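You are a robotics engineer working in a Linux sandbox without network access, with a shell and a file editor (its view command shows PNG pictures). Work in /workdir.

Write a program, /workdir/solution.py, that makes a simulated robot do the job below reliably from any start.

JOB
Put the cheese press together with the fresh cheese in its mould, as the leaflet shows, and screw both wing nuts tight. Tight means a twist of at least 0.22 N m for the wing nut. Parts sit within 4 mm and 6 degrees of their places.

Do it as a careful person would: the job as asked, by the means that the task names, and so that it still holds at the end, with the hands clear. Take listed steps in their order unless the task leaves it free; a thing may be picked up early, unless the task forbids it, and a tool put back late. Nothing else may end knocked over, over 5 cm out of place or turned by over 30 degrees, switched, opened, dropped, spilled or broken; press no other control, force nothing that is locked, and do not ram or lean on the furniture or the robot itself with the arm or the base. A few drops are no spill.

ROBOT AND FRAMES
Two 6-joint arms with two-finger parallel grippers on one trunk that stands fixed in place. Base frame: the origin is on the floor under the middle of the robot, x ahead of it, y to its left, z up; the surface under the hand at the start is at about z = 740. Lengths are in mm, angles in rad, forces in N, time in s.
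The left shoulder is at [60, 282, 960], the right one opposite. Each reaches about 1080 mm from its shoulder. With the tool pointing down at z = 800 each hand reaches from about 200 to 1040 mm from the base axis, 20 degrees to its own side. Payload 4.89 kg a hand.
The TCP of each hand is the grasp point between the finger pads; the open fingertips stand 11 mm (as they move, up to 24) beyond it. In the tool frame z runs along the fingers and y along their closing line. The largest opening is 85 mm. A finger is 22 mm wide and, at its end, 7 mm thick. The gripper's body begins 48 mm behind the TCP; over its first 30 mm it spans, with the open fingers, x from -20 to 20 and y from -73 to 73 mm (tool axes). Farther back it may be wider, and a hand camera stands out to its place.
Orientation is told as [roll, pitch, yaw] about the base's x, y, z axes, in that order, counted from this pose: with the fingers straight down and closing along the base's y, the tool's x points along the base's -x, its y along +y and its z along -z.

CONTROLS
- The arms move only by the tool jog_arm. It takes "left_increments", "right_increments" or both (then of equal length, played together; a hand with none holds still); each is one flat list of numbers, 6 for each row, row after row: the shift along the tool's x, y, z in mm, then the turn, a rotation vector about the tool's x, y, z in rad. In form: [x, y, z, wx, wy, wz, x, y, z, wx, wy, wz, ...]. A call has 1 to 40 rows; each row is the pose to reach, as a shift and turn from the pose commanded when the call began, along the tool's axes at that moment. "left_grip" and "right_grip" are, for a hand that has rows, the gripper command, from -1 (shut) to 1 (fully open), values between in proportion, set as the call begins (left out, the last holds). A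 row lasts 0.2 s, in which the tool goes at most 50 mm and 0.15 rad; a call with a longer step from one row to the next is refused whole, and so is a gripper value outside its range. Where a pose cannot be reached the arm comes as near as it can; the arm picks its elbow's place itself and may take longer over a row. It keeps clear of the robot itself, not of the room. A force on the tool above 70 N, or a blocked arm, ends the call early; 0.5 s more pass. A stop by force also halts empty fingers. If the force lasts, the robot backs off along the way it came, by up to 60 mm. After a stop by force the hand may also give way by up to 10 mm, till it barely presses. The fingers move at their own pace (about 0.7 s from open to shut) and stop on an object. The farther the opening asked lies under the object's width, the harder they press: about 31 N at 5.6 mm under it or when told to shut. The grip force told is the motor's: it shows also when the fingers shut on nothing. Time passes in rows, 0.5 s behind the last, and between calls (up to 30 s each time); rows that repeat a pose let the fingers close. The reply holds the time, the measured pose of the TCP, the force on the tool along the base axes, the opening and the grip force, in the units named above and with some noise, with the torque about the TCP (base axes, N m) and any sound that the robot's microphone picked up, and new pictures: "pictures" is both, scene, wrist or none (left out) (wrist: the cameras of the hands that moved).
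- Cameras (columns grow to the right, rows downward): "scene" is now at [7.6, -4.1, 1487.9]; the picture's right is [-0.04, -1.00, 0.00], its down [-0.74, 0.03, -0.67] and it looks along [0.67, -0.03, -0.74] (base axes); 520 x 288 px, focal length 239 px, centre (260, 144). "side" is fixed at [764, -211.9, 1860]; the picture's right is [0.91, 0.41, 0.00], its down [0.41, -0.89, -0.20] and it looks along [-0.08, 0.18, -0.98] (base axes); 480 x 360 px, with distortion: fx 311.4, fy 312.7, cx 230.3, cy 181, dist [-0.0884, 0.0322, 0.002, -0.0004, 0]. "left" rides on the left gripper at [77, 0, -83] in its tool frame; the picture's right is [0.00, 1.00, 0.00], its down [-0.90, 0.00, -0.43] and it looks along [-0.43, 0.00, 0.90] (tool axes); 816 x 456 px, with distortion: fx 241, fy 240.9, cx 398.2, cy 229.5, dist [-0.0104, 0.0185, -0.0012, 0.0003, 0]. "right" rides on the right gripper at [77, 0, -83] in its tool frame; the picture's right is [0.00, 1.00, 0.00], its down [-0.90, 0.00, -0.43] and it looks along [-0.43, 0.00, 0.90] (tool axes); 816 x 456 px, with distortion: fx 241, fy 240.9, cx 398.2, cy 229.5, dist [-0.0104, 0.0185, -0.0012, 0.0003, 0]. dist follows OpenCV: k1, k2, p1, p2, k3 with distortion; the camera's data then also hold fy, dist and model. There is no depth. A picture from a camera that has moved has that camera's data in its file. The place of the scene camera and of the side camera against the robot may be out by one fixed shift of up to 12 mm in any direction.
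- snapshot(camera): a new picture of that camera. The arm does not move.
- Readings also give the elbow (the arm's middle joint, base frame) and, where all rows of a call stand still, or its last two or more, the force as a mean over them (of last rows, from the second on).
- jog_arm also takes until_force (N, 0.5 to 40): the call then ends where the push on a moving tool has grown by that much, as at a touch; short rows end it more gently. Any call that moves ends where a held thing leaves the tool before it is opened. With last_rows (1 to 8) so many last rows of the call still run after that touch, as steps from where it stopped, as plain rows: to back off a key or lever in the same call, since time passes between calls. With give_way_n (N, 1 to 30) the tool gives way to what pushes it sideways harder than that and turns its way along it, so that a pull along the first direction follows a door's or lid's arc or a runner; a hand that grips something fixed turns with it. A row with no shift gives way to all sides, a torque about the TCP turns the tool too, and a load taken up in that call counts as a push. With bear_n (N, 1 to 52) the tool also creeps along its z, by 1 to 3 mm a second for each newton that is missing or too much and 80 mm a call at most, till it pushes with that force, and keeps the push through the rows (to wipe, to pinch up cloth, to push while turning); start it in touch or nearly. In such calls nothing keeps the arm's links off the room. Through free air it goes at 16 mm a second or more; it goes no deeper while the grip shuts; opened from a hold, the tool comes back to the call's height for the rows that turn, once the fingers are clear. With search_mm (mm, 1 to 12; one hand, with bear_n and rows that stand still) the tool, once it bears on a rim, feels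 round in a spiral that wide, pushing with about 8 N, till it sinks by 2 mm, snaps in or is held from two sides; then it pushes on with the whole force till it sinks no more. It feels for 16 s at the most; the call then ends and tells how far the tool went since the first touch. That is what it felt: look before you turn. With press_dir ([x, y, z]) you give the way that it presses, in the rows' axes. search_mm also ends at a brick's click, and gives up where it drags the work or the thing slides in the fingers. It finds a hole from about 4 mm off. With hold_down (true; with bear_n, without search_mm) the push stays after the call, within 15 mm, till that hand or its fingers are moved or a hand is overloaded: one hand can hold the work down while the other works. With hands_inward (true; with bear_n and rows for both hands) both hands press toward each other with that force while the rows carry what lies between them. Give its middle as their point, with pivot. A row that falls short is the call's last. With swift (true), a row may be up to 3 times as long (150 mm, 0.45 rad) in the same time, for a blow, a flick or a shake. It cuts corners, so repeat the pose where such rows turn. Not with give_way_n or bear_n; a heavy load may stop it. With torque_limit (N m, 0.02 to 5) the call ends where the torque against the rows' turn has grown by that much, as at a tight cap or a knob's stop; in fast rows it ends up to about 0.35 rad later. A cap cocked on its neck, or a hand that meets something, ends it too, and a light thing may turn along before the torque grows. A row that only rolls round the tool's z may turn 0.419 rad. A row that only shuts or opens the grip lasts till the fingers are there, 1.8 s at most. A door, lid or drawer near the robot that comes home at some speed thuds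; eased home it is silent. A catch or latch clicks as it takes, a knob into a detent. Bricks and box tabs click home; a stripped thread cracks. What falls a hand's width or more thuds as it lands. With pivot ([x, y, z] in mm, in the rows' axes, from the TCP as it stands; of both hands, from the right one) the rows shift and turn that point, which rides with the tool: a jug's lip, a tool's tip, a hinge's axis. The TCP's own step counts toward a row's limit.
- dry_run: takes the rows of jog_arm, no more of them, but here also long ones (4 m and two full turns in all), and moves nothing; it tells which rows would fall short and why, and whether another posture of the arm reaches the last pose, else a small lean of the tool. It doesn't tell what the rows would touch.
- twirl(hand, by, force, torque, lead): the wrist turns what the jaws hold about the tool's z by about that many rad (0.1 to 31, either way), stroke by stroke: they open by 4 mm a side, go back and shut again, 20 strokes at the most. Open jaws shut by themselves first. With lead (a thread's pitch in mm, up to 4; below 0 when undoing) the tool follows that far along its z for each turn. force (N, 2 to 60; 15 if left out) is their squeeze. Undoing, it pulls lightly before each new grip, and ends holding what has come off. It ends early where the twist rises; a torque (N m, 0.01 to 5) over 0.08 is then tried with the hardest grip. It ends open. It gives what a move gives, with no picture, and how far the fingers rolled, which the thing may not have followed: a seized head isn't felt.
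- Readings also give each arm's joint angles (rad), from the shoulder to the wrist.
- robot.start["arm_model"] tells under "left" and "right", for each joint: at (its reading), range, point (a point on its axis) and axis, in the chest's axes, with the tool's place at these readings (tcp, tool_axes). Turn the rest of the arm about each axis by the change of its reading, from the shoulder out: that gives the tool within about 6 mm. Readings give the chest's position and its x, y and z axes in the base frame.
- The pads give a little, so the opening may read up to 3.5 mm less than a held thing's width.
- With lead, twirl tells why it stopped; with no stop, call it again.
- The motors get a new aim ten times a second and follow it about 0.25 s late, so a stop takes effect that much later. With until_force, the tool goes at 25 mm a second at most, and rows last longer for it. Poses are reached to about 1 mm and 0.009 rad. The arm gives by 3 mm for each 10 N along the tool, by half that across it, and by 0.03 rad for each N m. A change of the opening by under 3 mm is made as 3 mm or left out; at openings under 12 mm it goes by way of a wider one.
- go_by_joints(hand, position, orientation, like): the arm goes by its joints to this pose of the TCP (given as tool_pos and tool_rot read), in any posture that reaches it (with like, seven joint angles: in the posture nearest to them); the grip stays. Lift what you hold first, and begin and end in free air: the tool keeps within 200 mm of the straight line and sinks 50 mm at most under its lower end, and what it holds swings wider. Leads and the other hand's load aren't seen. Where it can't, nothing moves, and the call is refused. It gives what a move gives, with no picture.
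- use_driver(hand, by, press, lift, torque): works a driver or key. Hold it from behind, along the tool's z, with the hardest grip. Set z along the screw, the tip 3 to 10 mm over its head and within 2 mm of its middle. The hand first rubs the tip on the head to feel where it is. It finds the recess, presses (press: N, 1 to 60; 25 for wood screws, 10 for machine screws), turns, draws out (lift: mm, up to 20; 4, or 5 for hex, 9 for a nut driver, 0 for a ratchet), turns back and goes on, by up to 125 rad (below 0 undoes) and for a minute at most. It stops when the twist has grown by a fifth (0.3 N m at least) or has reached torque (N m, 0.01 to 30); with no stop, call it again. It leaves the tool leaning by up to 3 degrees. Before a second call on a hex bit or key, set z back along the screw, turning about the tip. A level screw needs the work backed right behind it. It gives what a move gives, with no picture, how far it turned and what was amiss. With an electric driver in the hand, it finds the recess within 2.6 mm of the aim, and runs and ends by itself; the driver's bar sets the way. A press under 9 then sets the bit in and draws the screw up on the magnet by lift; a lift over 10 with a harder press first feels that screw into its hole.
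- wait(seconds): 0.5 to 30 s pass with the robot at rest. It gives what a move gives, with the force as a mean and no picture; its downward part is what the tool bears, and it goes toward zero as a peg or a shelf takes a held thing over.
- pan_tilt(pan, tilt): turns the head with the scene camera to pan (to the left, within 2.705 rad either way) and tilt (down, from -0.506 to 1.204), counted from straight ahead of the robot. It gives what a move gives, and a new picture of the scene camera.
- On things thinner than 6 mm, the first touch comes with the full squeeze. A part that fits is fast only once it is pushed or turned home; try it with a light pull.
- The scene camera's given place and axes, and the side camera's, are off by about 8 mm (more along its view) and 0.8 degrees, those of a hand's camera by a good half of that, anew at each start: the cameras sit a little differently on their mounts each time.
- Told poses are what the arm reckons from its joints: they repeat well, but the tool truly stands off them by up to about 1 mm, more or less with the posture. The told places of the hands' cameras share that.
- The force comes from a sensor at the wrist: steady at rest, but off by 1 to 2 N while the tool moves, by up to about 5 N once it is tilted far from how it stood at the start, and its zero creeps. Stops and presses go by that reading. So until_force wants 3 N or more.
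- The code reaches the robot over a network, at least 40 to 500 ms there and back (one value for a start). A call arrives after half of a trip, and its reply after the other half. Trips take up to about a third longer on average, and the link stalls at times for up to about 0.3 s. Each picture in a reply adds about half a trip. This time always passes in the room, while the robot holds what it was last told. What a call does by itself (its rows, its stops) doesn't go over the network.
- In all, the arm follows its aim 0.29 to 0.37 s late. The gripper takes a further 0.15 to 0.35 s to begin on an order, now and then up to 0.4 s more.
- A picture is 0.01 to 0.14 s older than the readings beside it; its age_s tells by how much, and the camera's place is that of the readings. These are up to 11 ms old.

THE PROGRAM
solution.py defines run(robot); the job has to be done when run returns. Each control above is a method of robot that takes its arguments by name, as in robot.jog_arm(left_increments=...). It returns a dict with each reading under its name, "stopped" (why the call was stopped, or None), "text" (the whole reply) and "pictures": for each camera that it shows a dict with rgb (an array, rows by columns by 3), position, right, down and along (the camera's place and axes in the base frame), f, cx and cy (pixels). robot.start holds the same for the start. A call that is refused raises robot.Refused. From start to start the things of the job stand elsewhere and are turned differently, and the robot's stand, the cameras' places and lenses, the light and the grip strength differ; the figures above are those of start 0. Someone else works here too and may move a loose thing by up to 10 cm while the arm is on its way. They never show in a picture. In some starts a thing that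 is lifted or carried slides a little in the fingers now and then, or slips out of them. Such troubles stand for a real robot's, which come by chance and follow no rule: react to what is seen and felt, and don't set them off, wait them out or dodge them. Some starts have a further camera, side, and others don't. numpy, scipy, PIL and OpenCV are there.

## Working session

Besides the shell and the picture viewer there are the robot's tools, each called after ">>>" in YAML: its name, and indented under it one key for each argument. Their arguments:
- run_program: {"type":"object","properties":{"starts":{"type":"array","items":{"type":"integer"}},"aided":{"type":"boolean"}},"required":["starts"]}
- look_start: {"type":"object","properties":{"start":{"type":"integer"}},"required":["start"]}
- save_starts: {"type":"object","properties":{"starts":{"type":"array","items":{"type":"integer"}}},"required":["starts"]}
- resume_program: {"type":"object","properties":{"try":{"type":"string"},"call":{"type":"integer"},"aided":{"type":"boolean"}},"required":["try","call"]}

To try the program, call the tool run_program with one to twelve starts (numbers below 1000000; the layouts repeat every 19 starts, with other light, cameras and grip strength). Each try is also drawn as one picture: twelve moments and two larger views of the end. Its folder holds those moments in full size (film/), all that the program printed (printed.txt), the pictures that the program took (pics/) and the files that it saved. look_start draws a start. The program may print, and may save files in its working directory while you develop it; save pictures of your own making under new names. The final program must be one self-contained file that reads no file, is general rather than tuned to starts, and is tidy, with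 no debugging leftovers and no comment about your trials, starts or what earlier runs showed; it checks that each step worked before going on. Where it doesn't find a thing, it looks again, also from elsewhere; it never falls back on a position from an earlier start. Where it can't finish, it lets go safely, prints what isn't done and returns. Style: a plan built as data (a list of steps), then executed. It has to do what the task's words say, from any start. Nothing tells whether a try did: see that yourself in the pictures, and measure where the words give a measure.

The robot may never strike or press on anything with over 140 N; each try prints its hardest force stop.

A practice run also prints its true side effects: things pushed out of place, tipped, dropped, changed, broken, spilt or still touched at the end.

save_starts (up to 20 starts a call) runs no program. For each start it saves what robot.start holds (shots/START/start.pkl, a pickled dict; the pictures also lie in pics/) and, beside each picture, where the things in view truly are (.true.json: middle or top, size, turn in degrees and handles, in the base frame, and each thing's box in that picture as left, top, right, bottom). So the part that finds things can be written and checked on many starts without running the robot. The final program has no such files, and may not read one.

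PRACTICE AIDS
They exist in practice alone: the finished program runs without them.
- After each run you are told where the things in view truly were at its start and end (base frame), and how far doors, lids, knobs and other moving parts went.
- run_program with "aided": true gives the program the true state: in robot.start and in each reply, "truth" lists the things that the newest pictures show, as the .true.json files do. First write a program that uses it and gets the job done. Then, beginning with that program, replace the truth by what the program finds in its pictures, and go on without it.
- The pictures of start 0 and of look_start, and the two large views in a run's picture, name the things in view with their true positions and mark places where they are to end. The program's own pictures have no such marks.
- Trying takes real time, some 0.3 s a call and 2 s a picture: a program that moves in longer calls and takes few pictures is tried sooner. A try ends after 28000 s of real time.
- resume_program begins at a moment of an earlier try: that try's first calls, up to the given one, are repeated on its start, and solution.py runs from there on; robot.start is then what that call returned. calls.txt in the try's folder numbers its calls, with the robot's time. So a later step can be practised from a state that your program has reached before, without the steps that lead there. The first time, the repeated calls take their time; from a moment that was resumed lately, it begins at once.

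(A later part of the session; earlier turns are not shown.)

>>> run_program:
  starts: [300,301,302,303,304,305,306,307,308,309,310,311]

```text
start 300: the program ran to its end; ended at 1543 s after 670 calls; force stops 0; side effects: none; picture: runs/040_start300/film.png
truly, at the start (base frame, mm): cheese press base middle [678.0, 17.0, 858.0], turned -178.0 degrees; whey tray middle [540.0, 266.0, 750.0], turned 90.0 degrees; mould strainer middle [661.0, 375.0, 749.0], turned -104.0 degrees; cheese mould middle [518.0, 451.0, 772.0], turned -57.0 degrees; fresh cheese middle [797.0, 286.0, 761.0], turned 173.0 degrees; press follower middle [812.0, 161.0, 757.0], turned -155.0 degrees; pusher block middle [638.0, -132.0, 763.0], turned 166.0 degrees; press bar middle [488.0, -185.0, 749.0], turned 87.0 degrees; spring spacer middle [605.0, 165.0, 747.0], turned 22.0 degrees; press spring middle [540.0, -246.0, 759.0], turned -131.0 degrees; brass collar middle [517.0, -8.0, 744.0], turned -10.0 degrees; spring spacer middle [647.0, -258.0, 747.0], turned -104.0 degrees; press spring middle [625.0, -213.0, 759.0], turned -22.0 degrees; brass collar middle [489.0, -337.0, 744.0], turned -67.0 degrees; wing nut middle [565.0, -417.0, 749.0], turned 4.0 degrees; wing nut middle [559.0, -164.0, 749.0], turned 77.0 degrees
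truly, at the end (base frame, mm): cheese press base middle [677.0, 16.0, 858.0], turned -180.0 degrees; whey tray middle [677.0, 16.0, 781.0], turned 90.0 degrees; mould strainer middle [675.0, 17.0, 783.0], turned -105.0 degrees; cheese mould middle [675.0, 17.0, 811.0], turned -59.0 degrees; fresh cheese middle [673.0, 17.0, 800.0], turned 168.0 degrees; press follower middle [675.0, 17.0, 838.0], turned -155.0 degrees; pusher block middle [676.0, 17.0, 854.0], turned 163.0 degrees; press bar middle [676.0, 16.0, 886.0], turned 180.0 degrees; spring spacer middle [591.0, 16.0, 902.0], turned 16.0 degrees; press spring middle [762.0, 14.0, 927.0], turned -151.0 degrees; brass collar middle [591.0, 16.0, 950.0], turned -16.0 degrees; spring spacer middle [761.0, 16.0, 901.0], turned -116.0 degrees; press spring middle [591.0, 16.0, 928.0], turned -25.0 degrees; brass collar middle [761.0, 16.0, 950.0], turned 164.0 degrees; wing nut middle [762.0, 16.0, 966.0], turned -81.0 degrees; wing nut middle [592.0, 15.0, 966.0], turned -150.0 degrees
- look the table over
- see that the base stands within reach
- set the whey tray between the pins of the base
- set the strainer into the tray
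- stand the mould in the strainer
- put the cheese into the mould
- lay the follower on the cheese
- set the pusher block over the follower's knob
- slide the bar down both rods
- slide a spacer onto a rod
- slide a spacer onto a rod
- slide a spring onto a rod
- slide a spring onto a rod
- slide a collar onto a rod
- slide a collar onto a rod
- screw a wing nut down a rod
- screw a wing nut down a rod
- tighten both wing nuts
- take the hands clear
The press is put together and both wing nuts are tight.

start 301: the program ran to its end; ended at 1450 s after 669 calls; force stops 0; side effects: none; picture: runs/040_start301/film.png
truly, at the start (base frame, mm): cheese press base middle [770.0, 6.0, 858.0], turned -88.0 degrees; whey tray middle [595.0, 199.0, 750.0], turned 23.0 degrees; mould strainer middle [528.0, 375.0, 749.0], turned -92.0 degrees; cheese mould middle [631.0, 345.0, 772.0], turned 67.0 degrees; fresh cheese middle [815.0, 239.0, 771.0], turned 157.0 degrees; press follower middle [753.0, 375.0, 757.0], turned -24.0 degrees; pusher block middle [517.0, -48.0, 763.0], turned 34.0 degrees; press bar middle [552.0, 52.0, 749.0], turned 20.0 degrees; spring spacer middle [490.0, -197.0, 747.0], turned -144.0 degrees; press spring middle [494.0, -332.0, 759.0], turned -67.0 degrees; brass collar middle [619.0, -304.0, 744.0], turned 10.0 degrees; spring spacer middle [552.0, -310.0, 747.0], turned -90.0 degrees; press spring middle [521.0, -497.0, 759.0], turned -114.0 degrees; brass collar middle [494.0, -376.0, 744.0], turned -169.0 degrees; wing nut middle [623.0, -430.0, 749.0], turned -145.0 degrees; wing nut middle [557.0, -231.0, 749.0], turned -14.0 degrees
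truly, at the end (base frame, mm): cheese press base middle [773.0, 5.0, 858.0], turned -90.0 degrees; whey tray middle [772.0, 5.0, 781.0], turned 0.0 degrees; mould strainer middle [772.0, 4.0, 783.0], turned -94.0 degrees; cheese mould middle [772.0, 3.0, 811.0], turned 49.0 degrees; fresh cheese middle [774.0, 5.0, 799.0], turned 157.0 degrees; press follower middle [772.0, 2.0, 837.0], turned -41.0 degrees; pusher block middle [772.0, 3.0, 853.0], turned 31.0 degrees; press bar middle [772.0, 4.0, 885.0], turned 90.0 degrees; spring spacer middle [772.0, -81.0, 902.0], turned -143.0 degrees; press spring middle [770.0, -80.0, 928.0], turned -116.0 degrees; brass collar middle [773.0, -81.0, 950.0], turned 4.0 degrees; spring spacer middle [772.0, 90.0, 901.0], turned -106.0 degrees; press spring middle [771.0, 89.0, 927.0], turned -55.0 degrees; brass collar middle [772.0, 90.0, 950.0], turned 60.0 degrees; wing nut middle [773.0, 90.0, 966.0], turned 156.0 degrees; wing nut middle [772.0, -80.0, 966.0], turned -1.0 degrees
- look the table over
- see that the base stands within reach
- set the whey tray between the pins of the base
- set the strainer into the tray
- stand the mould in the strainer
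- put the cheese into the mould
- lay the follower on the cheese
- set the pusher block over the follower's knob
- slide the bar down both rods
- slide a spacer onto a rod
- slide a spacer onto a rod
- slide a spring onto a rod
- slide a spring onto a rod
- slide a collar onto a rod
- slide a collar onto a rod
- screw a wing nut down a rod
- screw a wing nut down a rod
- tighten both wing nuts
- take the hands clear
The press is put together and both wing nuts are tight.

start 302: the program ran to its end; ended at 1623 s after 679 calls; force stops 0; side effects: none; picture: runs/040_start302/film.png
truly, at the start (base frame, mm): cheese press base middle [650.0, 35.0, 858.0], turned -90.0 degrees; whey tray middle [495.0, 112.0, 750.0], turned 97.0 degrees; mould strainer middle [534.0, 431.0, 749.0], turned -26.0 degrees; cheese mould middle [656.0, 427.0, 772.0], turned 121.0 degrees; fresh cheese middle [564.0, 272.0, 761.0], turned 146.0 degrees; press follower middle [869.0, 345.0, 757.0], turned 26.0 degrees; pusher block middle [605.0, 190.0, 763.0], turned -176.0 degrees; press bar middle [481.0, -205.0, 749.0], turned 93.0 degrees; spring spacer middle [832.0, -53.0, 747.0], turned 171.0 degrees; press spring middle [806.0, 24.0, 759.0], turned 51.0 degrees; brass collar middle [558.0, -217.0, 744.0], turned -67.0 degrees; spring spacer middle [547.0, -110.0, 747.0], turned -93.0 degrees; press spring middle [479.0, -12.0, 759.0], turned 57.0 degrees; brass collar middle [499.0, -429.0, 744.0], turned -34.0 degrees; wing nut middle [552.0, -479.0, 749.0], turned 168.0 degrees; wing nut middle [586.0, -395.0, 749.0], turned -116.0 degrees
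truly, at the end (base frame, mm): cheese press base middle [651.0, 35.0, 858.0], turned -91.0 degrees; whey tray middle [650.0, 35.0, 781.0], turned 89.0 degrees; mould strainer middle [650.0, 33.0, 783.0], turned -27.0 degrees; cheese mould middle [651.0, 33.0, 811.0], turned 121.0 degrees; fresh cheese middle [650.0, 34.0, 799.0], turned 147.0 degrees; press follower middle [651.0, 32.0, 837.0], turned 27.0 degrees; pusher block middle [651.0, 33.0, 853.0], turned 153.0 degrees; press bar middle [651.0, 35.0, 885.0], turned 89.0 degrees; spring spacer middle [652.0, 121.0, 901.0], turned 160.0 degrees; press spring middle [650.0, -49.0, 928.0], turned 38.0 degrees; brass collar middle [649.0, -50.0, 950.0], turned -70.0 degrees; spring spacer middle [649.0, -50.0, 902.0], turned -89.0 degrees; press spring middle [651.0, 122.0, 927.0], turned 23.0 degrees; brass collar middle [652.0, 121.0, 950.0], turned -11.0 degrees; wing nut middle [652.0, 120.0, 966.0], turned 156.0 degrees; wing nut middle [649.0, -50.0, 966.0], turned -44.0 degrees
- look the table over
- see that the base stands within reach
- set the whey tray between the pins of the base
  trouble: it has slipped out of the fingers
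- set the strainer into the tray
- stand the mould in the strainer
- put the cheese into the mould
- lay the follower on the cheese
- set the pusher block over the follower's knob
- slide the bar down both rods
- slide a spacer onto a rod
- slide a spacer onto a rod
- slide a spring onto a rod
- slide a spring onto a rod
- slide a collar onto a rod
- slide a collar onto a rod
- screw a wing nut down a rod
- screw a wing nut down a rod
- tighten both wing nuts
- take the hands clear
The press is put together and both wing nuts are tight.

start 303: the program ran to its end; ended at 1635 s after 688 calls; force stops 0; side effects: none; picture: runs/040_start303/film.png
truly, at the start (base frame, mm): cheese press base middle [597.0, 25.0, 858.0], turned -1.0 degrees; whey tray middle [498.0, 182.0, 750.0], turned 94.0 degrees; mould strainer middle [528.0, 345.0, 749.0], turned -150.0 degrees; cheese mould middle [715.0, 417.0, 772.0], turned 128.0 degrees; fresh cheese middle [818.0, 160.0, 761.0], turned -139.0 degrees; press follower middle [828.0, 258.0, 757.0], turned -66.0 degrees; pusher block middle [836.0, 54.0, 763.0], turned -140.0 degrees; press bar middle [481.0, -189.0, 749.0], turned 79.0 degrees; spring spacer middle [450.0, 25.0, 747.0], turned -108.0 degrees; press spring middle [577.0, -245.0, 759.0], turned 66.0 degrees; brass collar middle [623.0, -348.0, 744.0], turned -152.0 degrees; spring spacer middle [836.0, -45.0, 747.0], turned 150.0 degrees; press spring middle [597.0, -88.0, 759.0], turned 7.0 degrees; brass collar middle [561.0, -333.0, 744.0], turned 125.0 degrees; wing nut middle [589.0, -469.0, 749.0], turned -17.0 degrees; wing nut middle [495.0, -338.0, 749.0], turned 1.0 degrees
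truly, at the end (base frame, mm): cheese press base middle [597.0, 25.0, 858.0], turned -1.0 degrees; whey tray middle [597.0, 25.0, 781.0], turned 88.0 degrees; mould strainer middle [597.0, 26.0, 783.0], turned -150.0 degrees; cheese mould middle [597.0, 26.0, 811.0], turned 128.0 degrees; fresh cheese middle [596.0, 24.0, 799.0], turned -140.0 degrees; press follower middle [597.0, 25.0, 837.0], turned -65.0 degrees; pusher block middle [596.0, 26.0, 853.0], turned 177.0 degrees; press bar middle [597.0, 25.0, 885.0], turned -2.0 degrees; spring spacer middle [511.0, 27.0, 901.0], turned -103.0 degrees; press spring middle [513.0, 25.0, 927.0], turned 45.0 degrees; brass collar middle [682.0, 24.0, 950.0], turned -154.0 degrees; spring spacer middle [682.0, 23.0, 902.0], turned -162.0 degrees; press spring middle [682.0, 23.0, 928.0], turned 10.0 degrees; brass collar middle [511.0, 26.0, 950.0], turned 103.0 degrees; wing nut middle [512.0, 27.0, 966.0], turned 162.0 degrees; wing nut middle [682.0, 23.0, 966.0], turned -28.0 degrees
- look the table over
- see that the base stands within reach
- set the whey tray between the pins of the base
- set the strainer into the tray
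- stand the mould in the strainer
- put the cheese into the mould
- lay the follower on the cheese
- set the pusher block over the follower's knob
- slide the bar down both rods
- slide a spacer onto a rod
- slide a spacer onto a rod
- slide a spring onto a rod
- slide a spring onto a rod
- slide a collar onto a rod
- slide a collar onto a rod
- screw a wing nut down a rod
  trouble: it has slipped out of the fingers
- screw a wing nut down a rod
- tighten both wing nuts
- take the hands clear
The press is put together and both wing nuts are tight.

start 304: the program ran to its end; ended at 1403 s after 650 calls; force stops 0; side effects: none; picture: runs/040_start304/film.png
truly, at the start (base frame, mm): cheese press base middle [656.0, 26.0, 858.0], turned -92.0 degrees; whey tray middle [510.0, 240.0, 750.0], turned 108.0 degrees; mould strainer middle [557.0, 424.0, 749.0], turned 1.0 degrees; cheese mould middle [779.0, 424.0, 772.0], turned -50.0 degrees; fresh cheese middle [634.0, 234.0, 768.0], turned 109.0 degrees; press follower middle [821.0, 142.0, 757.0], turned -160.0 degrees; pusher block middle [526.0, -291.0, 763.0], turned -12.0 degrees; press bar middle [506.0, -84.0, 749.0], turned 83.0 degrees; spring spacer middle [649.0, -256.0, 747.0], turned -176.0 degrees; press spring middle [602.0, -129.0, 759.0], turned -169.0 degrees; brass collar middle [518.0, -394.0, 744.0], turned -38.0 degrees; spring spacer middle [605.0, -449.0, 747.0], turned 38.0 degrees; press spring middle [787.0, -9.0, 759.0], turned 156.0 degrees; brass collar middle [522.0, -466.0, 744.0], turned -50.0 degrees; wing nut middle [586.0, -186.0, 749.0], turned 87.0 degrees; wing nut middle [636.0, -323.0, 749.0], turned -37.0 degrees
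truly, at the end (base frame, mm): cheese press base middle [654.0, 28.0, 858.0], turned -95.0 degrees; whey tray middle [654.0, 28.0, 781.0], turned 85.0 degrees; mould strainer middle [653.0, 27.0, 783.0], turned -1.0 degrees; cheese mould middle [653.0, 27.0, 811.0], turned -57.0 degrees; fresh cheese middle [652.0, 25.0, 800.0], turned 156.0 degrees; press follower middle [654.0, 28.0, 838.0], turned -163.0 degrees; pusher block middle [654.0, 29.0, 854.0], turned -15.0 degrees; press bar middle [654.0, 29.0, 886.0], turned 85.0 degrees; spring spacer middle [647.0, -56.0, 902.0], turned 168.0 degrees; press spring middle [645.0, -55.0, 928.0], turned 167.0 degrees; brass collar middle [646.0, -56.0, 950.0], turned -67.0 degrees; spring spacer middle [661.0, 113.0, 901.0], turned 82.0 degrees; press spring middle [659.0, 112.0, 927.0], turned 145.0 degrees; brass collar middle [660.0, 113.0, 950.0], turned 21.0 degrees; wing nut middle [647.0, -57.0, 966.0], turned 29.0 degrees; wing nut middle [661.0, 113.0, 966.0], turned -44.0 degrees
- look the table over
- see that the base stands within reach
- set the whey tray between the pins of the base
- set the strainer into the tray
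- stand the mould in the strainer
- put the cheese into the mould
- lay the follower on the cheese
- set the pusher block over the follower's knob
- slide the bar down both rods
- slide a spacer onto a rod
- slide a spacer onto a rod
- slide a spring onto a rod
- slide a spring onto a rod
- slide a collar onto a rod
- slide a collar onto a rod
- screw a wing nut down a rod
- screw a wing nut down a rod
- tighten both wing nuts
- take the hands clear
The press is put together and both wing nuts are tight.

start 305: the program ran to its end; ended at 1349 s after 632 calls; force stops 0; side effects: none; picture: runs/040_start305/film.png
truly, at the start (base frame, mm): cheese press base middle [565.0, -25.0, 858.0], turned 93.0 degrees; whey tray middle [762.0, -98.0, 750.0], turned -121.0 degrees; mould strainer middle [566.0, 162.0, 749.0], turned -2.0 degrees; cheese mould middle [684.0, 314.0, 772.0], turned -100.0 degrees; fresh cheese middle [694.0, 38.0, 761.0], turned -96.0 degrees; press follower middle [812.0, 224.0, 757.0], turned -131.0 degrees; pusher block middle [644.0, -234.0, 763.0], turned -79.0 degrees; press bar middle [499.0, -308.0, 749.0], turned -89.0 degrees; spring spacer middle [568.0, -294.0, 747.0], turned 85.0 degrees; press spring middle [654.0, -516.0, 759.0], turned -128.0 degrees; brass collar middle [638.0, -376.0, 744.0], turned 143.0 degrees; spring spacer middle [644.0, -173.0, 747.0], turned 168.0 degrees; press spring middle [658.0, -577.0, 759.0], turned -30.0 degrees; brass collar middle [617.0, -462.0, 744.0], turned 101.0 degrees; wing nut middle [554.0, -486.0, 749.0], turned -46.0 degrees; wing nut middle [510.0, -566.0, 749.0], turned -165.0 degrees
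truly, at the end (base frame, mm): cheese press base middle [564.0, -24.0, 858.0], turned 93.0 degrees; whey tray middle [564.0, -24.0, 781.0], turned -87.0 degrees; mould strainer middle [565.0, -25.0, 783.0], turned -17.0 degrees; cheese mould middle [564.0, -25.0, 811.0], turned -100.0 degrees; fresh cheese middle [562.0, -23.0, 799.0], turned -125.0 degrees; press follower middle [564.0, -24.0, 837.0], turned -178.0 degrees; pusher block middle [565.0, -24.0, 853.0], turned -92.0 degrees; press bar middle [564.0, -24.0, 885.0], turned -88.0 degrees; spring spacer middle [560.0, 60.0, 901.0], turned 74.0 degrees; press spring middle [568.0, -108.0, 927.0], turned -134.0 degrees; brass collar middle [569.0, -110.0, 950.0], turned 138.0 degrees; spring spacer middle [568.0, -110.0, 901.0], turned 160.0 degrees; press spring middle [558.0, 61.0, 927.0], turned -53.0 degrees; brass collar middle [560.0, 61.0, 950.0], turned 73.0 degrees; wing nut middle [568.0, -109.0, 966.0], turned -43.0 degrees; wing nut middle [560.0, 60.0, 966.0], turned 155.0 degrees
- look the table over
- see that the base stands within reach
- set the whey tray between the pins of the base
- set the strainer into the tray
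- stand the mould in the strainer
- put the cheese into the mould
- lay the follower on the cheese
  trouble: the follower is no longer where it was seen
- set the pusher block over the follower's knob
- slide the bar down both rods
- slide a spacer onto a rod
- slide a spacer onto a rod
- slide a spring onto a rod
- slide a spring onto a rod
- slide a collar onto a rod
- slide a collar onto a rod
- screw a wing nut down a rod
- screw a wing nut down a rod
- tighten both wing nuts
- take the hands clear
The press is put together and both wing nuts are tight.

start 306: the program ran to its end; ended at 1519 s after 705 calls; force stops 0; side effects: none; picture: runs/040_start306/film.png
truly, at the start (base frame, mm): cheese press base middle [739.0, -9.0, 858.0], turned 1.0 degrees; whey tray middle [589.0, 250.0, 750.0], turned -80.0 degrees; mould strainer middle [560.0, 378.0, 749.0], turned -107.0 degrees; cheese mould middle [773.0, 358.0, 772.0], turned -37.0 degrees; fresh cheese middle [771.0, 131.0, 768.0], turned 119.0 degrees; press follower middle [888.0, 326.0, 757.0], turned 34.0 degrees; pusher block middle [682.0, -265.0, 763.0], turned -62.0 degrees; press bar middle [527.0, -243.0, 749.0], turned 83.0 degrees; spring spacer middle [663.0, -133.0, 747.0], turned 140.0 degrees; press spring middle [560.0, -107.0, 759.0], turned -163.0 degrees; brass collar middle [620.0, -405.0, 744.0], turned -85.0 degrees; spring spacer middle [549.0, 11.0, 747.0], turned -145.0 degrees; press spring middle [569.0, -404.0, 759.0], turned 114.0 degrees; brass collar middle [684.0, -408.0, 744.0], turned -148.0 degrees; wing nut middle [696.0, -454.0, 749.0], turned -178.0 degrees; wing nut middle [591.0, -511.0, 749.0], turned -41.0 degrees
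truly, at the end (base frame, mm): cheese press base middle [709.0, -15.0, 858.0], turned 1.0 degrees; whey tray middle [709.0, -15.0, 781.0], turned -89.0 degrees; mould strainer middle [710.0, -15.0, 783.0], turned -109.0 degrees; cheese mould middle [710.0, -15.0, 811.0], turned -37.0 degrees; fresh cheese middle [710.0, -17.0, 799.0], turned 92.0 degrees; press follower middle [709.0, -15.0, 837.0], turned 79.0 degrees; pusher block middle [709.0, -15.0, 853.0], turned -62.0 degrees; press bar middle [709.0, -15.0, 885.0], turned 1.0 degrees; spring spacer middle [794.0, -14.0, 902.0], turned 127.0 degrees; press spring middle [794.0, -11.0, 928.0], turned 126.0 degrees; brass collar middle [623.0, -18.0, 950.0], turned 121.0 degrees; spring spacer middle [623.0, -17.0, 901.0], turned -155.0 degrees; press spring middle [624.0, -18.0, 927.0], turned 85.0 degrees; brass collar middle [794.0, -13.0, 950.0], turned -79.0 degrees; wing nut middle [794.0, -13.0, 966.0], turned 120.0 degrees; wing nut middle [624.0, -17.0, 966.0], turned 143.0 degrees
- look the table over
- see that the base stands within reach
- set the whey tray between the pins of the base
- set the strainer into the tray
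  trouble: the strainer is no longer where it was seen
- stand the mould in the strainer
- put the cheese into the mould
- lay the follower on the cheese
- set the pusher block over the follower's knob
- slide the bar down both rods
- slide a spacer onto a rod
- slide a spacer onto a rod
- slide a spring onto a rod
- slide a spring onto a rod
- slide a collar onto a rod
- slide a collar onto a rod
  trouble: it has slipped out of the fingers
- screw a wing nut down a rod
- screw a wing nut down a rod
- tighten both wing nuts
- take the hands clear
The press is put together and both wing nuts are tight.

start 307: the program ran to its end; ended at 1704 s after 773 calls; force stops 0; side effects: none; picture: runs/040_start307/film.png
truly, at the start (base frame, mm): cheese press base middle [651.0, 33.0, 858.0], turned -84.0 degrees; whey tray middle [556.0, 285.0, 750.0], turned 67.0 degrees; mould strainer middle [534.0, 438.0, 749.0], turned -177.0 degrees; cheese mould middle [834.0, 292.0, 772.0], turned -24.0 degrees; fresh cheese middle [804.0, -33.0, 761.0], turned -129.0 degrees; press follower middle [720.0, 389.0, 757.0], turned -16.0 degrees; pusher block middle [591.0, -242.0, 763.0], turned 70.0 degrees; press bar middle [496.0, -245.0, 749.0], turned -91.0 degrees; spring spacer middle [494.0, -427.0, 747.0], turned 19.0 degrees; press spring middle [567.0, -384.0, 759.0], turned 10.0 degrees; brass collar middle [489.0, -37.0, 744.0], turned -152.0 degrees; spring spacer middle [642.0, -312.0, 747.0], turned 152.0 degrees; press spring middle [568.0, -439.0, 759.0], turned 41.0 degrees; brass collar middle [571.0, -338.0, 744.0], turned 78.0 degrees; wing nut middle [578.0, -169.0, 749.0], turned 173.0 degrees; wing nut middle [647.0, -168.0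, 749.0], turned -134.0 degrees
truly, at the end (base frame, mm): cheese press base middle [649.0, 34.0, 858.0], turned -86.0 degrees; whey tray middle [649.0, 34.0, 781.0], turned 4.0 degrees; mould strainer middle [648.0, 33.0, 783.0], turned -173.0 degrees; cheese mould middle [648.0, 34.0, 811.0], turned -79.0 degrees; fresh cheese middle [650.0, 32.0, 800.0], turned -113.0 degrees; press follower middle [649.0, 34.0, 838.0], turned -14.0 degrees; pusher block middle [648.0, 35.0, 853.0], turned 83.0 degrees; press bar middle [649.0, 34.0, 885.0], turned -86.0 degrees; spring spacer middle [643.0, 119.0, 901.0], turned 76.0 degrees; press spring middle [655.0, -52.0, 928.0], turned 11.0 degrees; brass collar middle [656.0, -52.0, 950.0], turned -156.0 degrees; spring spacer middle [656.0, -51.0, 902.0], turned 146.0 degrees; press spring middle [641.0, 117.0, 927.0], turned -3.0 degrees; brass collar middle [642.0, 119.0, 950.0], turned 54.0 degrees; wing nut middle [656.0, -51.0, 966.0], turned -151.0 degrees; wing nut middle [643.0, 119.0, 966.0], turned -71.0 degrees
- look the table over
- see that the base stands within reach
- set the whey tray between the pins of the base
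- set the strainer into the tray
- stand the mould in the strainer
- put the cheese into the mould
- lay the follower on the cheese
- set the pusher block over the follower's knob
  trouble: the pusher block is no longer where it was seen
- slide the bar down both rods
- slide a spacer onto a rod
- slide a spacer onto a rod
- slide a spring onto a rod
- slide a spring onto a rod
  trouble: it has slipped out of the fingers
- slide a collar onto a rod
- slide a collar onto a rod
- screw a wing nut down a rod
- screw a wing nut down a rod
  trouble: it has slipped out of the fingers
- tighten both wing nuts
- take the hands clear
The press is put together and both wing nuts are tight.

start 308: the program ran to its end; ended at 1485 s after 661 calls; force stops 0; side effects: none; picture: runs/040_start308/film.png
truly, at the start (base frame, mm): cheese press base middle [732.0, 44.0, 858.0], turned -44.0 degrees; whey tray middle [542.0, 277.0, 750.0], turned -90.0 degrees; mould strainer middle [637.0, 418.0, 749.0], turned 175.0 degrees; cheese mould middle [824.0, 245.0, 772.0], turned 39.0 degrees; fresh cheese middle [513.0, 141.0, 761.0], turned 9.0 degrees; press follower middle [823.0, 386.0, 757.0], turned -7.0 degrees; pusher block middle [525.0, 31.0, 763.0], turned 51.0 degrees; press bar middle [523.0, -230.0, 749.0], turned -82.0 degrees; spring spacer middle [637.0, -167.0, 747.0], turned 166.0 degrees; press spring middle [462.0, -227.0, 759.0], turned -120.0 degrees; brass collar middle [462.0, 60.0, 744.0], turned -173.0 degrees; spring spacer middle [616.0, -118.0, 747.0], turned -1.0 degrees; press spring middle [530.0, -79.0, 759.0], turned -31.0 degrees; brass collar middle [622.0, -323.0, 744.0], turned -85.0 degrees; wing nut middle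 [562.0, -492.0, 749.0], turned -6.0 degrees; wing nut middle [625.0, -268.0, 749.0], turned -14.0 degrees
truly, at the end (base frame, mm): cheese press base middle [729.0, 45.0, 858.0], turned -46.0 degrees; whey tray middle [728.0, 44.0, 781.0], turned -46.0 degrees; mould strainer middle [730.0, 43.0, 783.0], turned 173.0 degrees; cheese mould middle [730.0, 44.0, 811.0], turned 82.0 degrees; fresh cheese middle [731.0, 42.0, 799.0], turned 10.0 degrees; press follower middle [731.0, 44.0, 837.0], turned 38.0 degrees; pusher block middle [731.0, 44.0, 853.0], turned 49.0 degrees; press bar middle [729.0, 44.0, 885.0], turned -46.0 degrees; spring spacer middle [670.0, 106.0, 901.0], turned 167.0 degrees; press spring middle [668.0, 105.0, 927.0], turned -128.0 degrees; brass collar middle [789.0, -16.0, 950.0], turned 180.0 degrees; spring spacer middle [789.0, -17.0, 902.0], turned -3.0 degrees; press spring middle [788.0, -16.0, 928.0], turned -35.0 degrees; brass collar middle [670.0, 106.0, 950.0], turned -82.0 degrees; wing nut middle [670.0, 106.0, 966.0], turned 164.0 degrees; wing nut middle [788.0, -16.0, 966.0], turned -46.0 degrees
- look the table over
- see that the base stands within reach
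- set the whey tray between the pins of the base
- set the strainer into the tray
- stand the mould in the strainer
- put the cheese into the mould
- lay the follower on the cheese
- set the pusher block over the follower's knob
- slide the bar down both rods
- slide a spacer onto a rod
- slide a spacer onto a rod
- slide a spring onto a rod
- slide a spring onto a rod
- slide a collar onto a rod
- slide a collar onto a rod
- screw a wing nut down a rod
- screw a wing nut down a rod
- tighten both wing nuts
- take the hands clear
The press is put together and both wing nuts are tight.

start 309: the program ran to its end; ended at 1645 s after 691 calls; force stops 0; side effects: none; picture: runs/040_start309/film.png
truly, at the start (base frame, mm): cheese press base middle [755.0, -35.0, 858.0], turned 91.0 degrees; whey tray middle [548.0, 94.0, 750.0], turned -115.0 degrees; mould strainer middle [528.0, 339.0, 749.0], turned -105.0 degrees; cheese mould middle [677.0, 280.0, 772.0], turned 122.0 degrees; fresh cheese middle [695.0, 165.0, 771.0], turned -92.0 degrees; press follower middle [794.0, 286.0, 757.0], turned -141.0 degrees; pusher block middle [482.0, -497.0, 763.0], turned 68.0 degrees; press bar middle [506.0, -115.0, 749.0], turned 86.0 degrees; spring spacer middle [616.0, -487.0, 747.0], turned 135.0 degrees; press spring middle [551.0, -587.0, 759.0], turned -111.0 degrees; brass collar middle [523.0, -368.0, 744.0], turned 116.0 degrees; spring spacer middle [599.0, -41.0, 747.0], turned -175.0 degrees; press spring middle [489.0, -287.0, 759.0], turned -166.0 degrees; brass collar middle [656.0, -199.0, 744.0], turned 90.0 degrees; wing nut middle [604.0, -395.0, 749.0], turned 72.0 degrees; wing nut middle [609.0, -195.0, 749.0], turned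 -95.0 degrees
truly, at the end (base frame, mm): cheese press base middle [756.0, -34.0, 858.0], turned 92.0 degrees; whey tray middle [755.0, -34.0, 781.0], turned -87.0 degrees; mould strainer middle [755.0, -35.0, 783.0], turned -103.0 degrees; cheese mould middle [756.0, -35.0, 811.0], turned 123.0 degrees; fresh cheese middle [755.0, -34.0, 799.0], turned -91.0 degrees; press follower middle [755.0, -35.0, 837.0], turned -139.0 degrees; pusher block middle [755.0, -34.0, 853.0], turned -156.0 degrees; press bar middle [755.0, -35.0, 885.0], turned 92.0 degrees; spring spacer middle [753.0, 51.0, 901.0], turned 123.0 degrees; press spring middle [753.0, 51.0, 927.0], turned -57.0 degrees; brass collar middle [752.0, 50.0, 950.0], turned -105.0 degrees; spring spacer middle [759.0, -119.0, 901.0], turned 178.0 degrees; press spring middle [760.0, -117.0, 927.0], turned -163.0 degrees; brass collar middle [760.0, -119.0, 950.0], turned 90.0 degrees; wing nut middle [753.0, 51.0, 966.0], turned 174.0 degrees; wing nut middle [759.0, -119.0, 966.0], turned -148.0 degrees
- look the table over
- see that the base stands within reach
- set the whey tray between the pins of the base
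- set the strainer into the tray
- stand the mould in the strainer
- put the cheese into the mould
- lay the follower on the cheese
- set the pusher block over the follower's knob
- slide the bar down both rods
- slide a spacer onto a rod
- slide a spacer onto a rod
- slide a spring onto a rod
  trouble: the spring is no longer where it was seen
- slide a spring onto a rod
- slide a collar onto a rod
- slide a collar onto a rod
  trouble: it has slipped out of the fingers
  trouble: it has slipped out of the fingers
- screw a wing nut down a rod
- screw a wing nut down a rod
- tighten both wing nuts
- take the hands clear
The press is put together and both wing nuts are tight.

start 310: the program ran to its end; ended at 1657 s after 753 calls; force stops 0; side effects: none; picture: runs/040_start310/film.png
truly, at the start (base frame, mm): cheese press base middle [700.0, -15.0, 858.0], turned -90.0 degrees; whey tray middle [589.0, 231.0, 750.0], turned -105.0 degrees; mould strainer middle [658.0, 384.0, 749.0], turned 166.0 degrees; cheese mould middle [892.0, 383.0, 772.0], turned 148.0 degrees; fresh cheese middle [778.0, 337.0, 761.0], turned 136.0 degrees; press follower middle [864.0, 154.0, 757.0], turned -45.0 degrees; pusher block middle [844.0, -9.0, 763.0], turned -175.0 degrees; press bar middle [514.0, -421.0, 749.0], turned 90.0 degrees; spring spacer middle [584.0, 37.0, 747.0], turned -129.0 degrees; press spring middle [503.0, -180.0, 759.0], turned 151.0 degrees; brass collar middle [636.0, -167.0, 744.0], turned -87.0 degrees; spring spacer middle [536.0, -266.0, 747.0], turned -13.0 degrees; press spring middle [578.0, -333.0, 759.0], turned -146.0 degrees; brass collar middle [587.0, -147.0, 744.0], turned -170.0 degrees; wing nut middle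 [652.0, -489.0, 749.0], turned 85.0 degrees; wing nut middle [591.0, -265.0, 749.0], turned 10.0 degrees
truly, at the end (base frame, mm): cheese press base middle [699.0, -14.0, 858.0], turned -90.0 degrees; whey tray middle [699.0, -14.0, 781.0], turned -90.0 degrees; mould strainer middle [699.0, -16.0, 783.0], turned 166.0 degrees; cheese mould middle [700.0, -16.0, 811.0], turned -168.0 degrees; fresh cheese middle [699.0, -15.0, 799.0], turned 137.0 degrees; press follower middle [701.0, -16.0, 837.0], turned -45.0 degrees; pusher block middle [701.0, -15.0, 853.0], turned -177.0 degrees; press bar middle [699.0, -14.0, 885.0], turned 89.0 degrees; spring spacer middle [699.0, -99.0, 902.0], turned -139.0 degrees; press spring middle [699.0, -98.0, 928.0], turned 148.0 degrees; brass collar middle [699.0, -99.0, 950.0], turned -93.0 degrees; spring spacer middle [700.0, 72.0, 901.0], turned -27.0 degrees; press spring middle [698.0, 73.0, 927.0], turned -169.0 degrees; brass collar middle [699.0, 71.0, 950.0], turned 148.0 degrees; wing nut middle [700.0, 71.0, 966.0], turned -15.0 degrees; wing nut middle [699.0, -99.0, 966.0], turned 45.0 degrees
- look the table over
- see that the base stands within reach
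- set the whey tray between the pins of the base
  trouble: it has slipped out of the fingers
- set the strainer into the tray
- stand the mould in the strainer
- put the cheese into the mould
- lay the follower on the cheese
- set the pusher block over the follower's knob
- slide the bar down both rods
  trouble: it has slipped out of the fingers
- slide a spacer onto a rod
- slide a spacer onto a rod
- slide a spring onto a rod
- slide a spring onto a rod
- slide a collar onto a rod
- slide a collar onto a rod
- screw a wing nut down a rod
  trouble: it has slipped out of the fingers
- screw a wing nut down a rod
  trouble: no clear way there
  trouble: it has slipped out of the fingers
- tighten both wing nuts
- take the hands clear
The press is put together and both wing nuts are tight.

start 311: the program ran to its end; ended at 1495 s after 678 calls; force stops 0; side effects: none; picture: runs/040_start311/film.png
truly, at the start (base frame, mm): cheese press base middle [715.0, -174.0, 858.0], turned 164.0 degrees; whey tray middle [535.0, 36.0, 750.0], turned -127.0 degrees; mould strainer middle [577.0, 214.0, 749.0], turned 129.0 degrees; cheese mould middle [707.0, 169.0, 772.0], turned -114.0 degrees; fresh cheese middle [783.0, 71.0, 761.0], turned 17.0 degrees; press follower middle [768.0, 274.0, 757.0], turned 141.0 degrees; pusher block middle [493.0, -139.0, 763.0], turned 162.0 degrees; press bar middle [480.0, -443.0, 749.0], turned -89.0 degrees; spring spacer middle [543.0, -396.0, 747.0], turned -46.0 degrees; press spring middle [506.0, -706.0, 759.0], turned 85.0 degrees; brass collar middle [535.0, -584.0, 744.0], turned -120.0 degrees; spring spacer middle [485.0, -624.0, 747.0], turned 163.0 degrees; press spring middle [568.0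, -308.0, 759.0], turned 35.0 degrees; brass collar middle [623.0, -557.0, 744.0], turned 64.0 degrees; wing nut middle [508.0, -223.0, 749.0], turned 118.0 degrees; wing nut middle [628.0, -641.0, 749.0], turned 99.0 degrees
truly, at the end (base frame, mm): cheese press base middle [715.0, -175.0, 858.0], turned 163.0 degrees; whey tray middle [716.0, -175.0, 781.0], turned -107.0 degrees; mould strainer middle [715.0, -176.0, 783.0], turned 129.0 degrees; cheese mould middle [716.0, -176.0, 811.0], turned -115.0 degrees; fresh cheese middle [714.0, -175.0, 799.0], turned 30.0 degrees; press follower middle [716.0, -176.0, 837.0], turned 6.0 degrees; pusher block middle [716.0, -175.0, 853.0], turned 163.0 degrees; press bar middle [716.0, -175.0, 885.0], turned -18.0 degrees; spring spacer middle [797.0, -201.0, 901.0], turned -48.0 degrees; press spring middle [632.0, -151.0, 927.0], turned 52.0 degrees; brass collar middle [634.0, -150.0, 950.0], turned -161.0 degrees; spring spacer middle [634.0, -149.0, 901.0], turned 153.0 degrees; press spring middle [796.0, -199.0, 927.0], turned 33.0 degrees; brass collar middle [797.0, -200.0, 950.0], turned 60.0 degrees; wing nut middle [796.0, -201.0, 966.0], turned 29.0 degrees; wing nut middle [634.0, -150.0, 966.0], turned -99.0 degrees
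- look the table over
- see that the base stands within reach
- set the whey tray between the pins of the base
- set the strainer into the tray
- stand the mould in the strainer
- put the cheese into the mould
- lay the follower on the cheese
- set the pusher block over the follower's knob
- slide the bar down both rods
- slide a spacer onto a rod
- slide a spacer onto a rod
- slide a spring onto a rod
- slide a spring onto a rod
- slide a collar onto a rod
- slide a collar onto a rod
- screw a wing nut down a rod
- screw a wing nut down a rod
  trouble: it has slipped out of the fingers
- tighten both wing nuts
- take the hands clear
The press is put together and both wing nuts are tight.
```

```bash
cd /workdir && cat dev/s21.py dev/x5.py; sed -n '/^def fit_cheese/,/^def /p' solution.py | head -40; cd dev && OMP_NUM_THREADS=1 python s21.py 037_start202 037_start204 037_start201 037_start221 2>&1 | cut -c1-200 | head -60
```

```text
import pickle,sys,numpy as np
for name in sys.argv[1:]:
    D=pickle.load(open(f'/workdir/runs/{name}/looks.pkl','rb')); last=None; cur={}
    print(name)
    for l in D['looks']:
        for t in l['truth']: cur[t['name']]=np.array(t['centre'])
        b=cur.get('cheese press base')
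        if b is None: continue
        row=tuple((k[-6:],tuple((cur[k]-b)[:2].astype(int).tolist())) for k in ('whey tray','mould strainer','cheese mould','fresh cheese','press follower') if k in cur and np.linalg.norm((cur[k]-b)[:2])<8 and cur[k][2]<845)
        if row!=last and len(row)>=3: print(' ',l['n'],' '.join(f'{k}{v}' for k,v in row)); last=row

# ======== development only: stops after the follower
del PLAN[7:]
def _rel(r,b,step,*a):
    T={t['name']:np.array(t['centre']) for t in _S['truth']}; B=T.get('cheese press base'); W=b.world
    if step.kind is CHEESE and B is not None: log('  REL true',*[(T[k]-B)[:2] for k in ('mould strainer','cheese mould','fresh cheese') if k in T],'seen',*[(W.the(k).pose.p-W.the(BASE).pose.p)[:2] for k in (MOULD,CHEESE)])
_wrap(None,'confirm',_rel)
def fit_cheese(mould, view):
    """Where in the mould a view from above shows the cheese, lighter than the gap round it; and how well it matches."""
    feet = mould.pose.p + plan_grid(vec(4, 4), 0.4).reshape(-1, 1, 3)
    inside, outside = (sample(view.hues[..., 2], view.project(feet + circle(27.5, 41) * (share, share, 1))) for share in (0.92, 1))
    scores = np.tanh((inside - outside) / 0.15).mean(1)
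    return Pose(feet[scores.argmax(), 0]), scores.max()


def colour_map(kind, views, table, known, frame, half, cell):
037_start202
  114 y tray(1, 1) rainer(1, 1)  mould(0, 0)
  140 y tray(1, 1) rainer(1, 1)  mould(0, 0) cheese(0, -1)
  165 y tray(1, 1) rainer(1, 1)  mould(0, 0) cheese(0, -1) llower(0, 0)
  211 y tray(1, 1) rainer(1, 1)  mould(0, 0) cheese(0, -1) llower(0, 1)
  413 y tray(1, 1) rainer(1, 1)  mould(0, 0) cheese(1, -1) llower(0, 1)
  494 y tray(1, 1) rainer(1, 1)  mould(0, 0) cheese(0, -1) llower(0, 1)
  586 y tray(1, 0) rainer(1, 0)  mould(0, 0) cheese(0, -1) llower(0, 0)
  614 y tray(1, 0) rainer(1, 0)  mould(0, 0) cheese(1, -1) llower(0, 0)
  642 y tray(0, 0) rainer(0, 0)  mould(0, 0) cheese(0, -1) llower(0, 0)
  655 y tray(1, 0) rainer(1, 0)  mould(1, 0) cheese(1, -1) llower(1, 0)
037_start204
  116 y tray(0, 1) rainer(0, 0)  mould(0, -1)
  142 y tray(0, 1) rainer(0, 0)  mould(0, -1) cheese(0, -1)
  167 y tray(0, 1) rainer(0, 0)  mould(0, -1) cheese(0, 0) llower(0, 0)
  192 y tray(0, 1) rainer(0, 0)  mould(0, -1) cheese(0, -1) llower(0, 0)
  270 y tray(0, 1) rainer(-1, 0)  mould(0, -1) cheese(-1, 0) llower(0, 0)
  322 y tray(0, 1) rainer(-1, 0)  mould(0, -1) cheese(-1, -1) llower(0, -1)
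  349 y tray(0, 1) rainer(-1, 0)  mould(0, -1) cheese(-1, -1) llower(0, 0)
  374 y tray(0, 1) rainer(-1, 0)  mould(0, -1) cheese(-1, -1) llower(0, -1)
  472 y tray(0, 0) rainer(0, 0)  mould(0, -1) cheese(0, -1) llower(0, -1)
  625 y tray(0, 1) rainer(0, 0)  mould(0, 0) cheese(0, 0) llower(0, 0)
  654 y tray(-1, 1) rainer(-1, -1)  mould(-1, -1) cheese(-1, -1) llower(-1, -1)
  681 y tray(-1, 1) rainer(-1, -1)  mould(0, -1) cheese(-1, -1) llower(-1, -1)
037_start201
  103 y tray(1, 0) rainer(1, -1)  mould(2, 0)
  129 y tray(1, 0) rainer(0, -1)  mould(-1, 0) cheese(-3, 0)
  154 y tray(1, 0) rainer(0, -1)  mould(-1, 0) cheese(-3, 0) llower(-1, 0)
  371 y tray(1, 0) rainer(0, -1)  mould(-1, -1) cheese(-3, 0) llower(-1, 0)
  469 y tray(1, 0) rainer(0, 0)  mould(-1, 0) cheese(-2, 0) llower(-1, 0)
  561 y tray(0, 0) rainer(-1, -1)  mould(-1, -1) cheese(-3, 0) llower(-2, 0)
  596 y tray(1, -1) rainer(0, -2)  mould(-1, -2) cheese(-3, -2) llower(-1, -2)
  625 y tray(1, -1) rainer(0, -2)  mould(-1, -1) cheese(-3, -1) llower(-1, -1)
037_start221
  115 y tray(1, 0) rainer(1, 1)  mould(1, 2)
  141 y tray(0, 0) rainer(0, 2)  mould(0, 2) cheese(-2, 5)
  158 y tray(0, 0) rainer(1, 0)  mould(2, -1) cheese(0, 2)
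  184 y tray(0, 0) rainer(1, 0)  mould(1, 0) cheese(0, 2) llower(2, 0)
  237 y tray(0, 0) rainer(1, 0)  mould(2, 0) cheese(0, 2) llower(2, 0)
  265 y tray(1, 0) rainer(1, 0)  mould(2, 0) cheese(0, 2) llower(2, 0)
  291 y tray(1, -1) rainer(2, 0)  mould(2, 0) cheese(1, 1) llower(2, 0)
  402 y tray(1, 0) rainer(2, 0)  mould(2, 1) cheese(1, 2) llower(2, 1)
  485 y tray(1, -1) rainer(2, 0)  mould(2, 0) cheese(1, 1) llower(2, 0)
  576 y tray(1, 0) rainer(2, 0)  mould(2, 0) cheese(1, 2) llower(2, 0)
  610 y tray(0, 0) rainer(0, 0)  mould(0, 1) cheese(-2, 2) llower(0, 0)
  639 y tray(0, 0) rainer(0, 0)  mould(1, 1) cheese(-1, 2) llower(1, 0)
  652 y tray(1, -1) rainer(0, 0)  mould(1, 0) cheese(-1, 2) llower(1, 0)
```

```bash
cd /workdir && md5sum solution.py v/final_candidate_3.py && wc -l solution.py src/*.py && cat dev/mk.sh && cat dev/x5.py && cat dev/hook.py
```

```text
397e62d08feb8381f5cd790ce976328b  solution.py
397e62d08feb8381f5cd790ce976328b  v/final_candidate_3.py
  2013 solution.py
   157 src/a_geom.py
    71 src/b_arm.py
   218 src/c_parts.py
   187 src/d_view.py
   137 src/d_w_fit.py
   180 src/d_x_find.py
   229 src/e_hand.py
   175 src/f_grip.py
   320 src/g_bench.py
   339 src/h_job.py
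  4026 total
#!/bin/bash
cd /workdir; cat src/[a-z]_*.py "$@" > solution.py; python -m py_compile solution.py

# ======== development only: stops after the follower
del PLAN[7:]
def _rel(r,b,step,*a):
    T={t['name']:np.array(t['centre']) for t in _S['truth']}; B=T.get('cheese press base'); W=b.world
    if step.kind is CHEESE and B is not None: log('  REL true',*[(T[k]-B)[:2] for k in ('mould strainer','cheese mould','fresh cheese') if k in T],'seen',*[(W.the(k).pose.p-W.the(BASE).pose.p)[:2] for k in (MOULD,CHEESE)])
_wrap(None,'confirm',_rel)


# ======== development only
import pickle, builtins, traceback, time as _time
np.set_printoptions(precision=1,suppress=True,linewidth=200)
_S=dict(t=0,truth=[],n=0,looks=[],bench=None)
def log(*a): open("log.txt","a").write(f"[{_S['t']:.0f}|{_S['n']}] "+" ".join(map(str,a))+"\n")
def print(*a):
    log(*a)
    if not str(a[0]).startswith('-'): builtins.print(f"[{_S['t']:.0f}]",*a)
_NAMES={'cheese press base':BASE,'whey tray':TRAY,'mould strainer':STRAINER,'cheese mould':MOULD,'fresh cheese':CHEESE,'press follower':FOLLOWER,'pusher block':PUSHER,'press bar':BAR,'spring spacer':SPACER,'press spring':SPRING,'brass collar':COLLAR,'wing nut':NUT}
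def _err(t):
    k=BASE if t.kind is ROD_ENDS else t.kind
    c=[x for x in _S['truth'] if _NAMES.get(x['name']) is k]
    if not c: return ''
    x=min(c,key=lambda x:np.linalg.norm(t.centre-x['centre'])); e=t.centre-x['centre']
    if k is BASE: e[2]=t.pose.p[2]-740
    return f"err {e} tilt {math.degrees(t.pose.lean):.1f}/{x['tilt']}"+(f" dyaw {math.degrees(wrap(t.pose.yaw-rad(x['yaw']),PI/2)):.1f}" if k.symmetry else '')
class _Robot:
    def __init__(s,r): s.r=r; s.start=r.start; s.Refused=r.Refused
    def __getattr__(s,name):
        def f(**k):
            r=getattr(s.r,name)(**k); _S['n']+=1; _S['t']=r.get('time_s',_S['t'])
            if r.get('truth') and r.get('pictures'): _S['truth']=r['truth']
            if name!='snapshot':
                side='left' if 'left_increments' in k or k.get('hand')=='left' else 'right'; F=vec(*r[side+'_force'])
                odd=[l for l in r['text'].split('\n') if 'joints allow' not in l and not l.startswith(('left_','right_','time_s','chest','head','stopped'))]
                if r['stopped'] and 'as much as was asked' not in r['stopped'] or name!='jog_arm' or np.linalg.norm(F)>9 or odd or 'bear_n' in k:
                    log('   >',name,{a:b for a,b in k.items() if 'incr' not in a and a!='press_dir'},'pos',vec(*r[side+'_tool_pos']),'F',F,'T',[round(x,3) for x in r[side+'_torque']],'w',r[side+'_gripper_width'],r['stopped'] or '',' '.join(odd)[:300])
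            return r
        return f
def _wrap(owner,name,after):
    g=globals(); old=getattr(owner,name) if owner else g[name]
    def new(*a,**k):
        r=old(*a,**k); after(r,*a,**k); return r
    setattr(owner,name,new) if owner else g.__setitem__(name,new)
def _P(p): return None if p is None else (p.p,p.R)
def _after_look(v,h):
    _S['looks'].append(dict(n=_S['n'],side=h.side,w=h.width,truth=_S['truth'],table=_P(h.world.table),things=[(t.kind.name,_P(t.pose),t.fitted) for t in h.world.things],held=h.thing and (h.thing.kind.name,_P(h.gripped),_P(h.hold))))
    if h.thing:
        m=h.thing.kind.middle; l=v.load; v.load=None; q=match(l,[v]); v.load=l
        log('  held',h.thing.kind.name,'shift',h.hold(m)-h.gripped(m),'turn',np.degrees(rotvec(h.hold.R@h.gripped.R.T)),f'q {q or 0:.2f}',_err(l),'w',h.width)
_wrap(Hand,'look',_after_look)
_wrap(Bench,'refit',lambda r,b,t,*a,**k:log('  refit',t.kind.name,'shift',r[0].centre-t.centre,'q',[round(float(x),2) for x in r[1]],_err(r[0])))
_wrap(Bench,'lower',lambda r,b,h,q,*a,**k:log(f'  lower short {r:.1f} F',vec(*h.read('force')),'off',h.measured.p-q[:3],'stop' if h.reading['stopped'] else ''))
_wrap(Bench,'grip',lambda r,b,t,m:log('  gripped',t.kind.name,m.hand.side,'w',m.hand.width,'f',m.hand.read('grip_force'),'at',m.hand.q,'place',m.place,f'merit {m.merit:.0f}'))
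_wrap(Bench,'hunt',lambda r,b,*a:log('  hunted',r.kind.name,r.centre,_err(r)))
_wrap(Bench,'survey',lambda r,b:(_S.update(bench=b),log('surveyed',b.world.table.p,[t.kind.name for t in b.world.lost],[(h.camera.correction.p,h.camera.gains) for h in b.hands])))
def _after_confirm(r,b,step,h,t):
    B=b.world.the(BASE).pose; log('  seated',t.kind.name,'off',(t.pose.p-B((step.rod,0,0)))[:2],'z',round(t.pose.p[2]-B.p[2],1),f'yaw {math.degrees(wrap(t.pose.yaw-B.yaw,PI/2)):.1f}' if t.kind.symmetry else '')
_wrap(None,'confirm',_after_confirm)
_run=run
def run(robot):
    t0=_time.time()
    try: _run(_Robot(robot))
    except Exception: builtins.print(traceback.format_exc()); log(traceback.format_exc())
    b=_S['bench']; log('real',round(_time.time()-t0),'cpu',round(_time.process_time()))
    pickle.dump(dict(looks=_S['looks'],cams=b and {h.side:(_P(h.camera.mount),_P(h.camera.correction),h.camera.gains) for h in b.hands}),open('looks.pkl','wb'))
```

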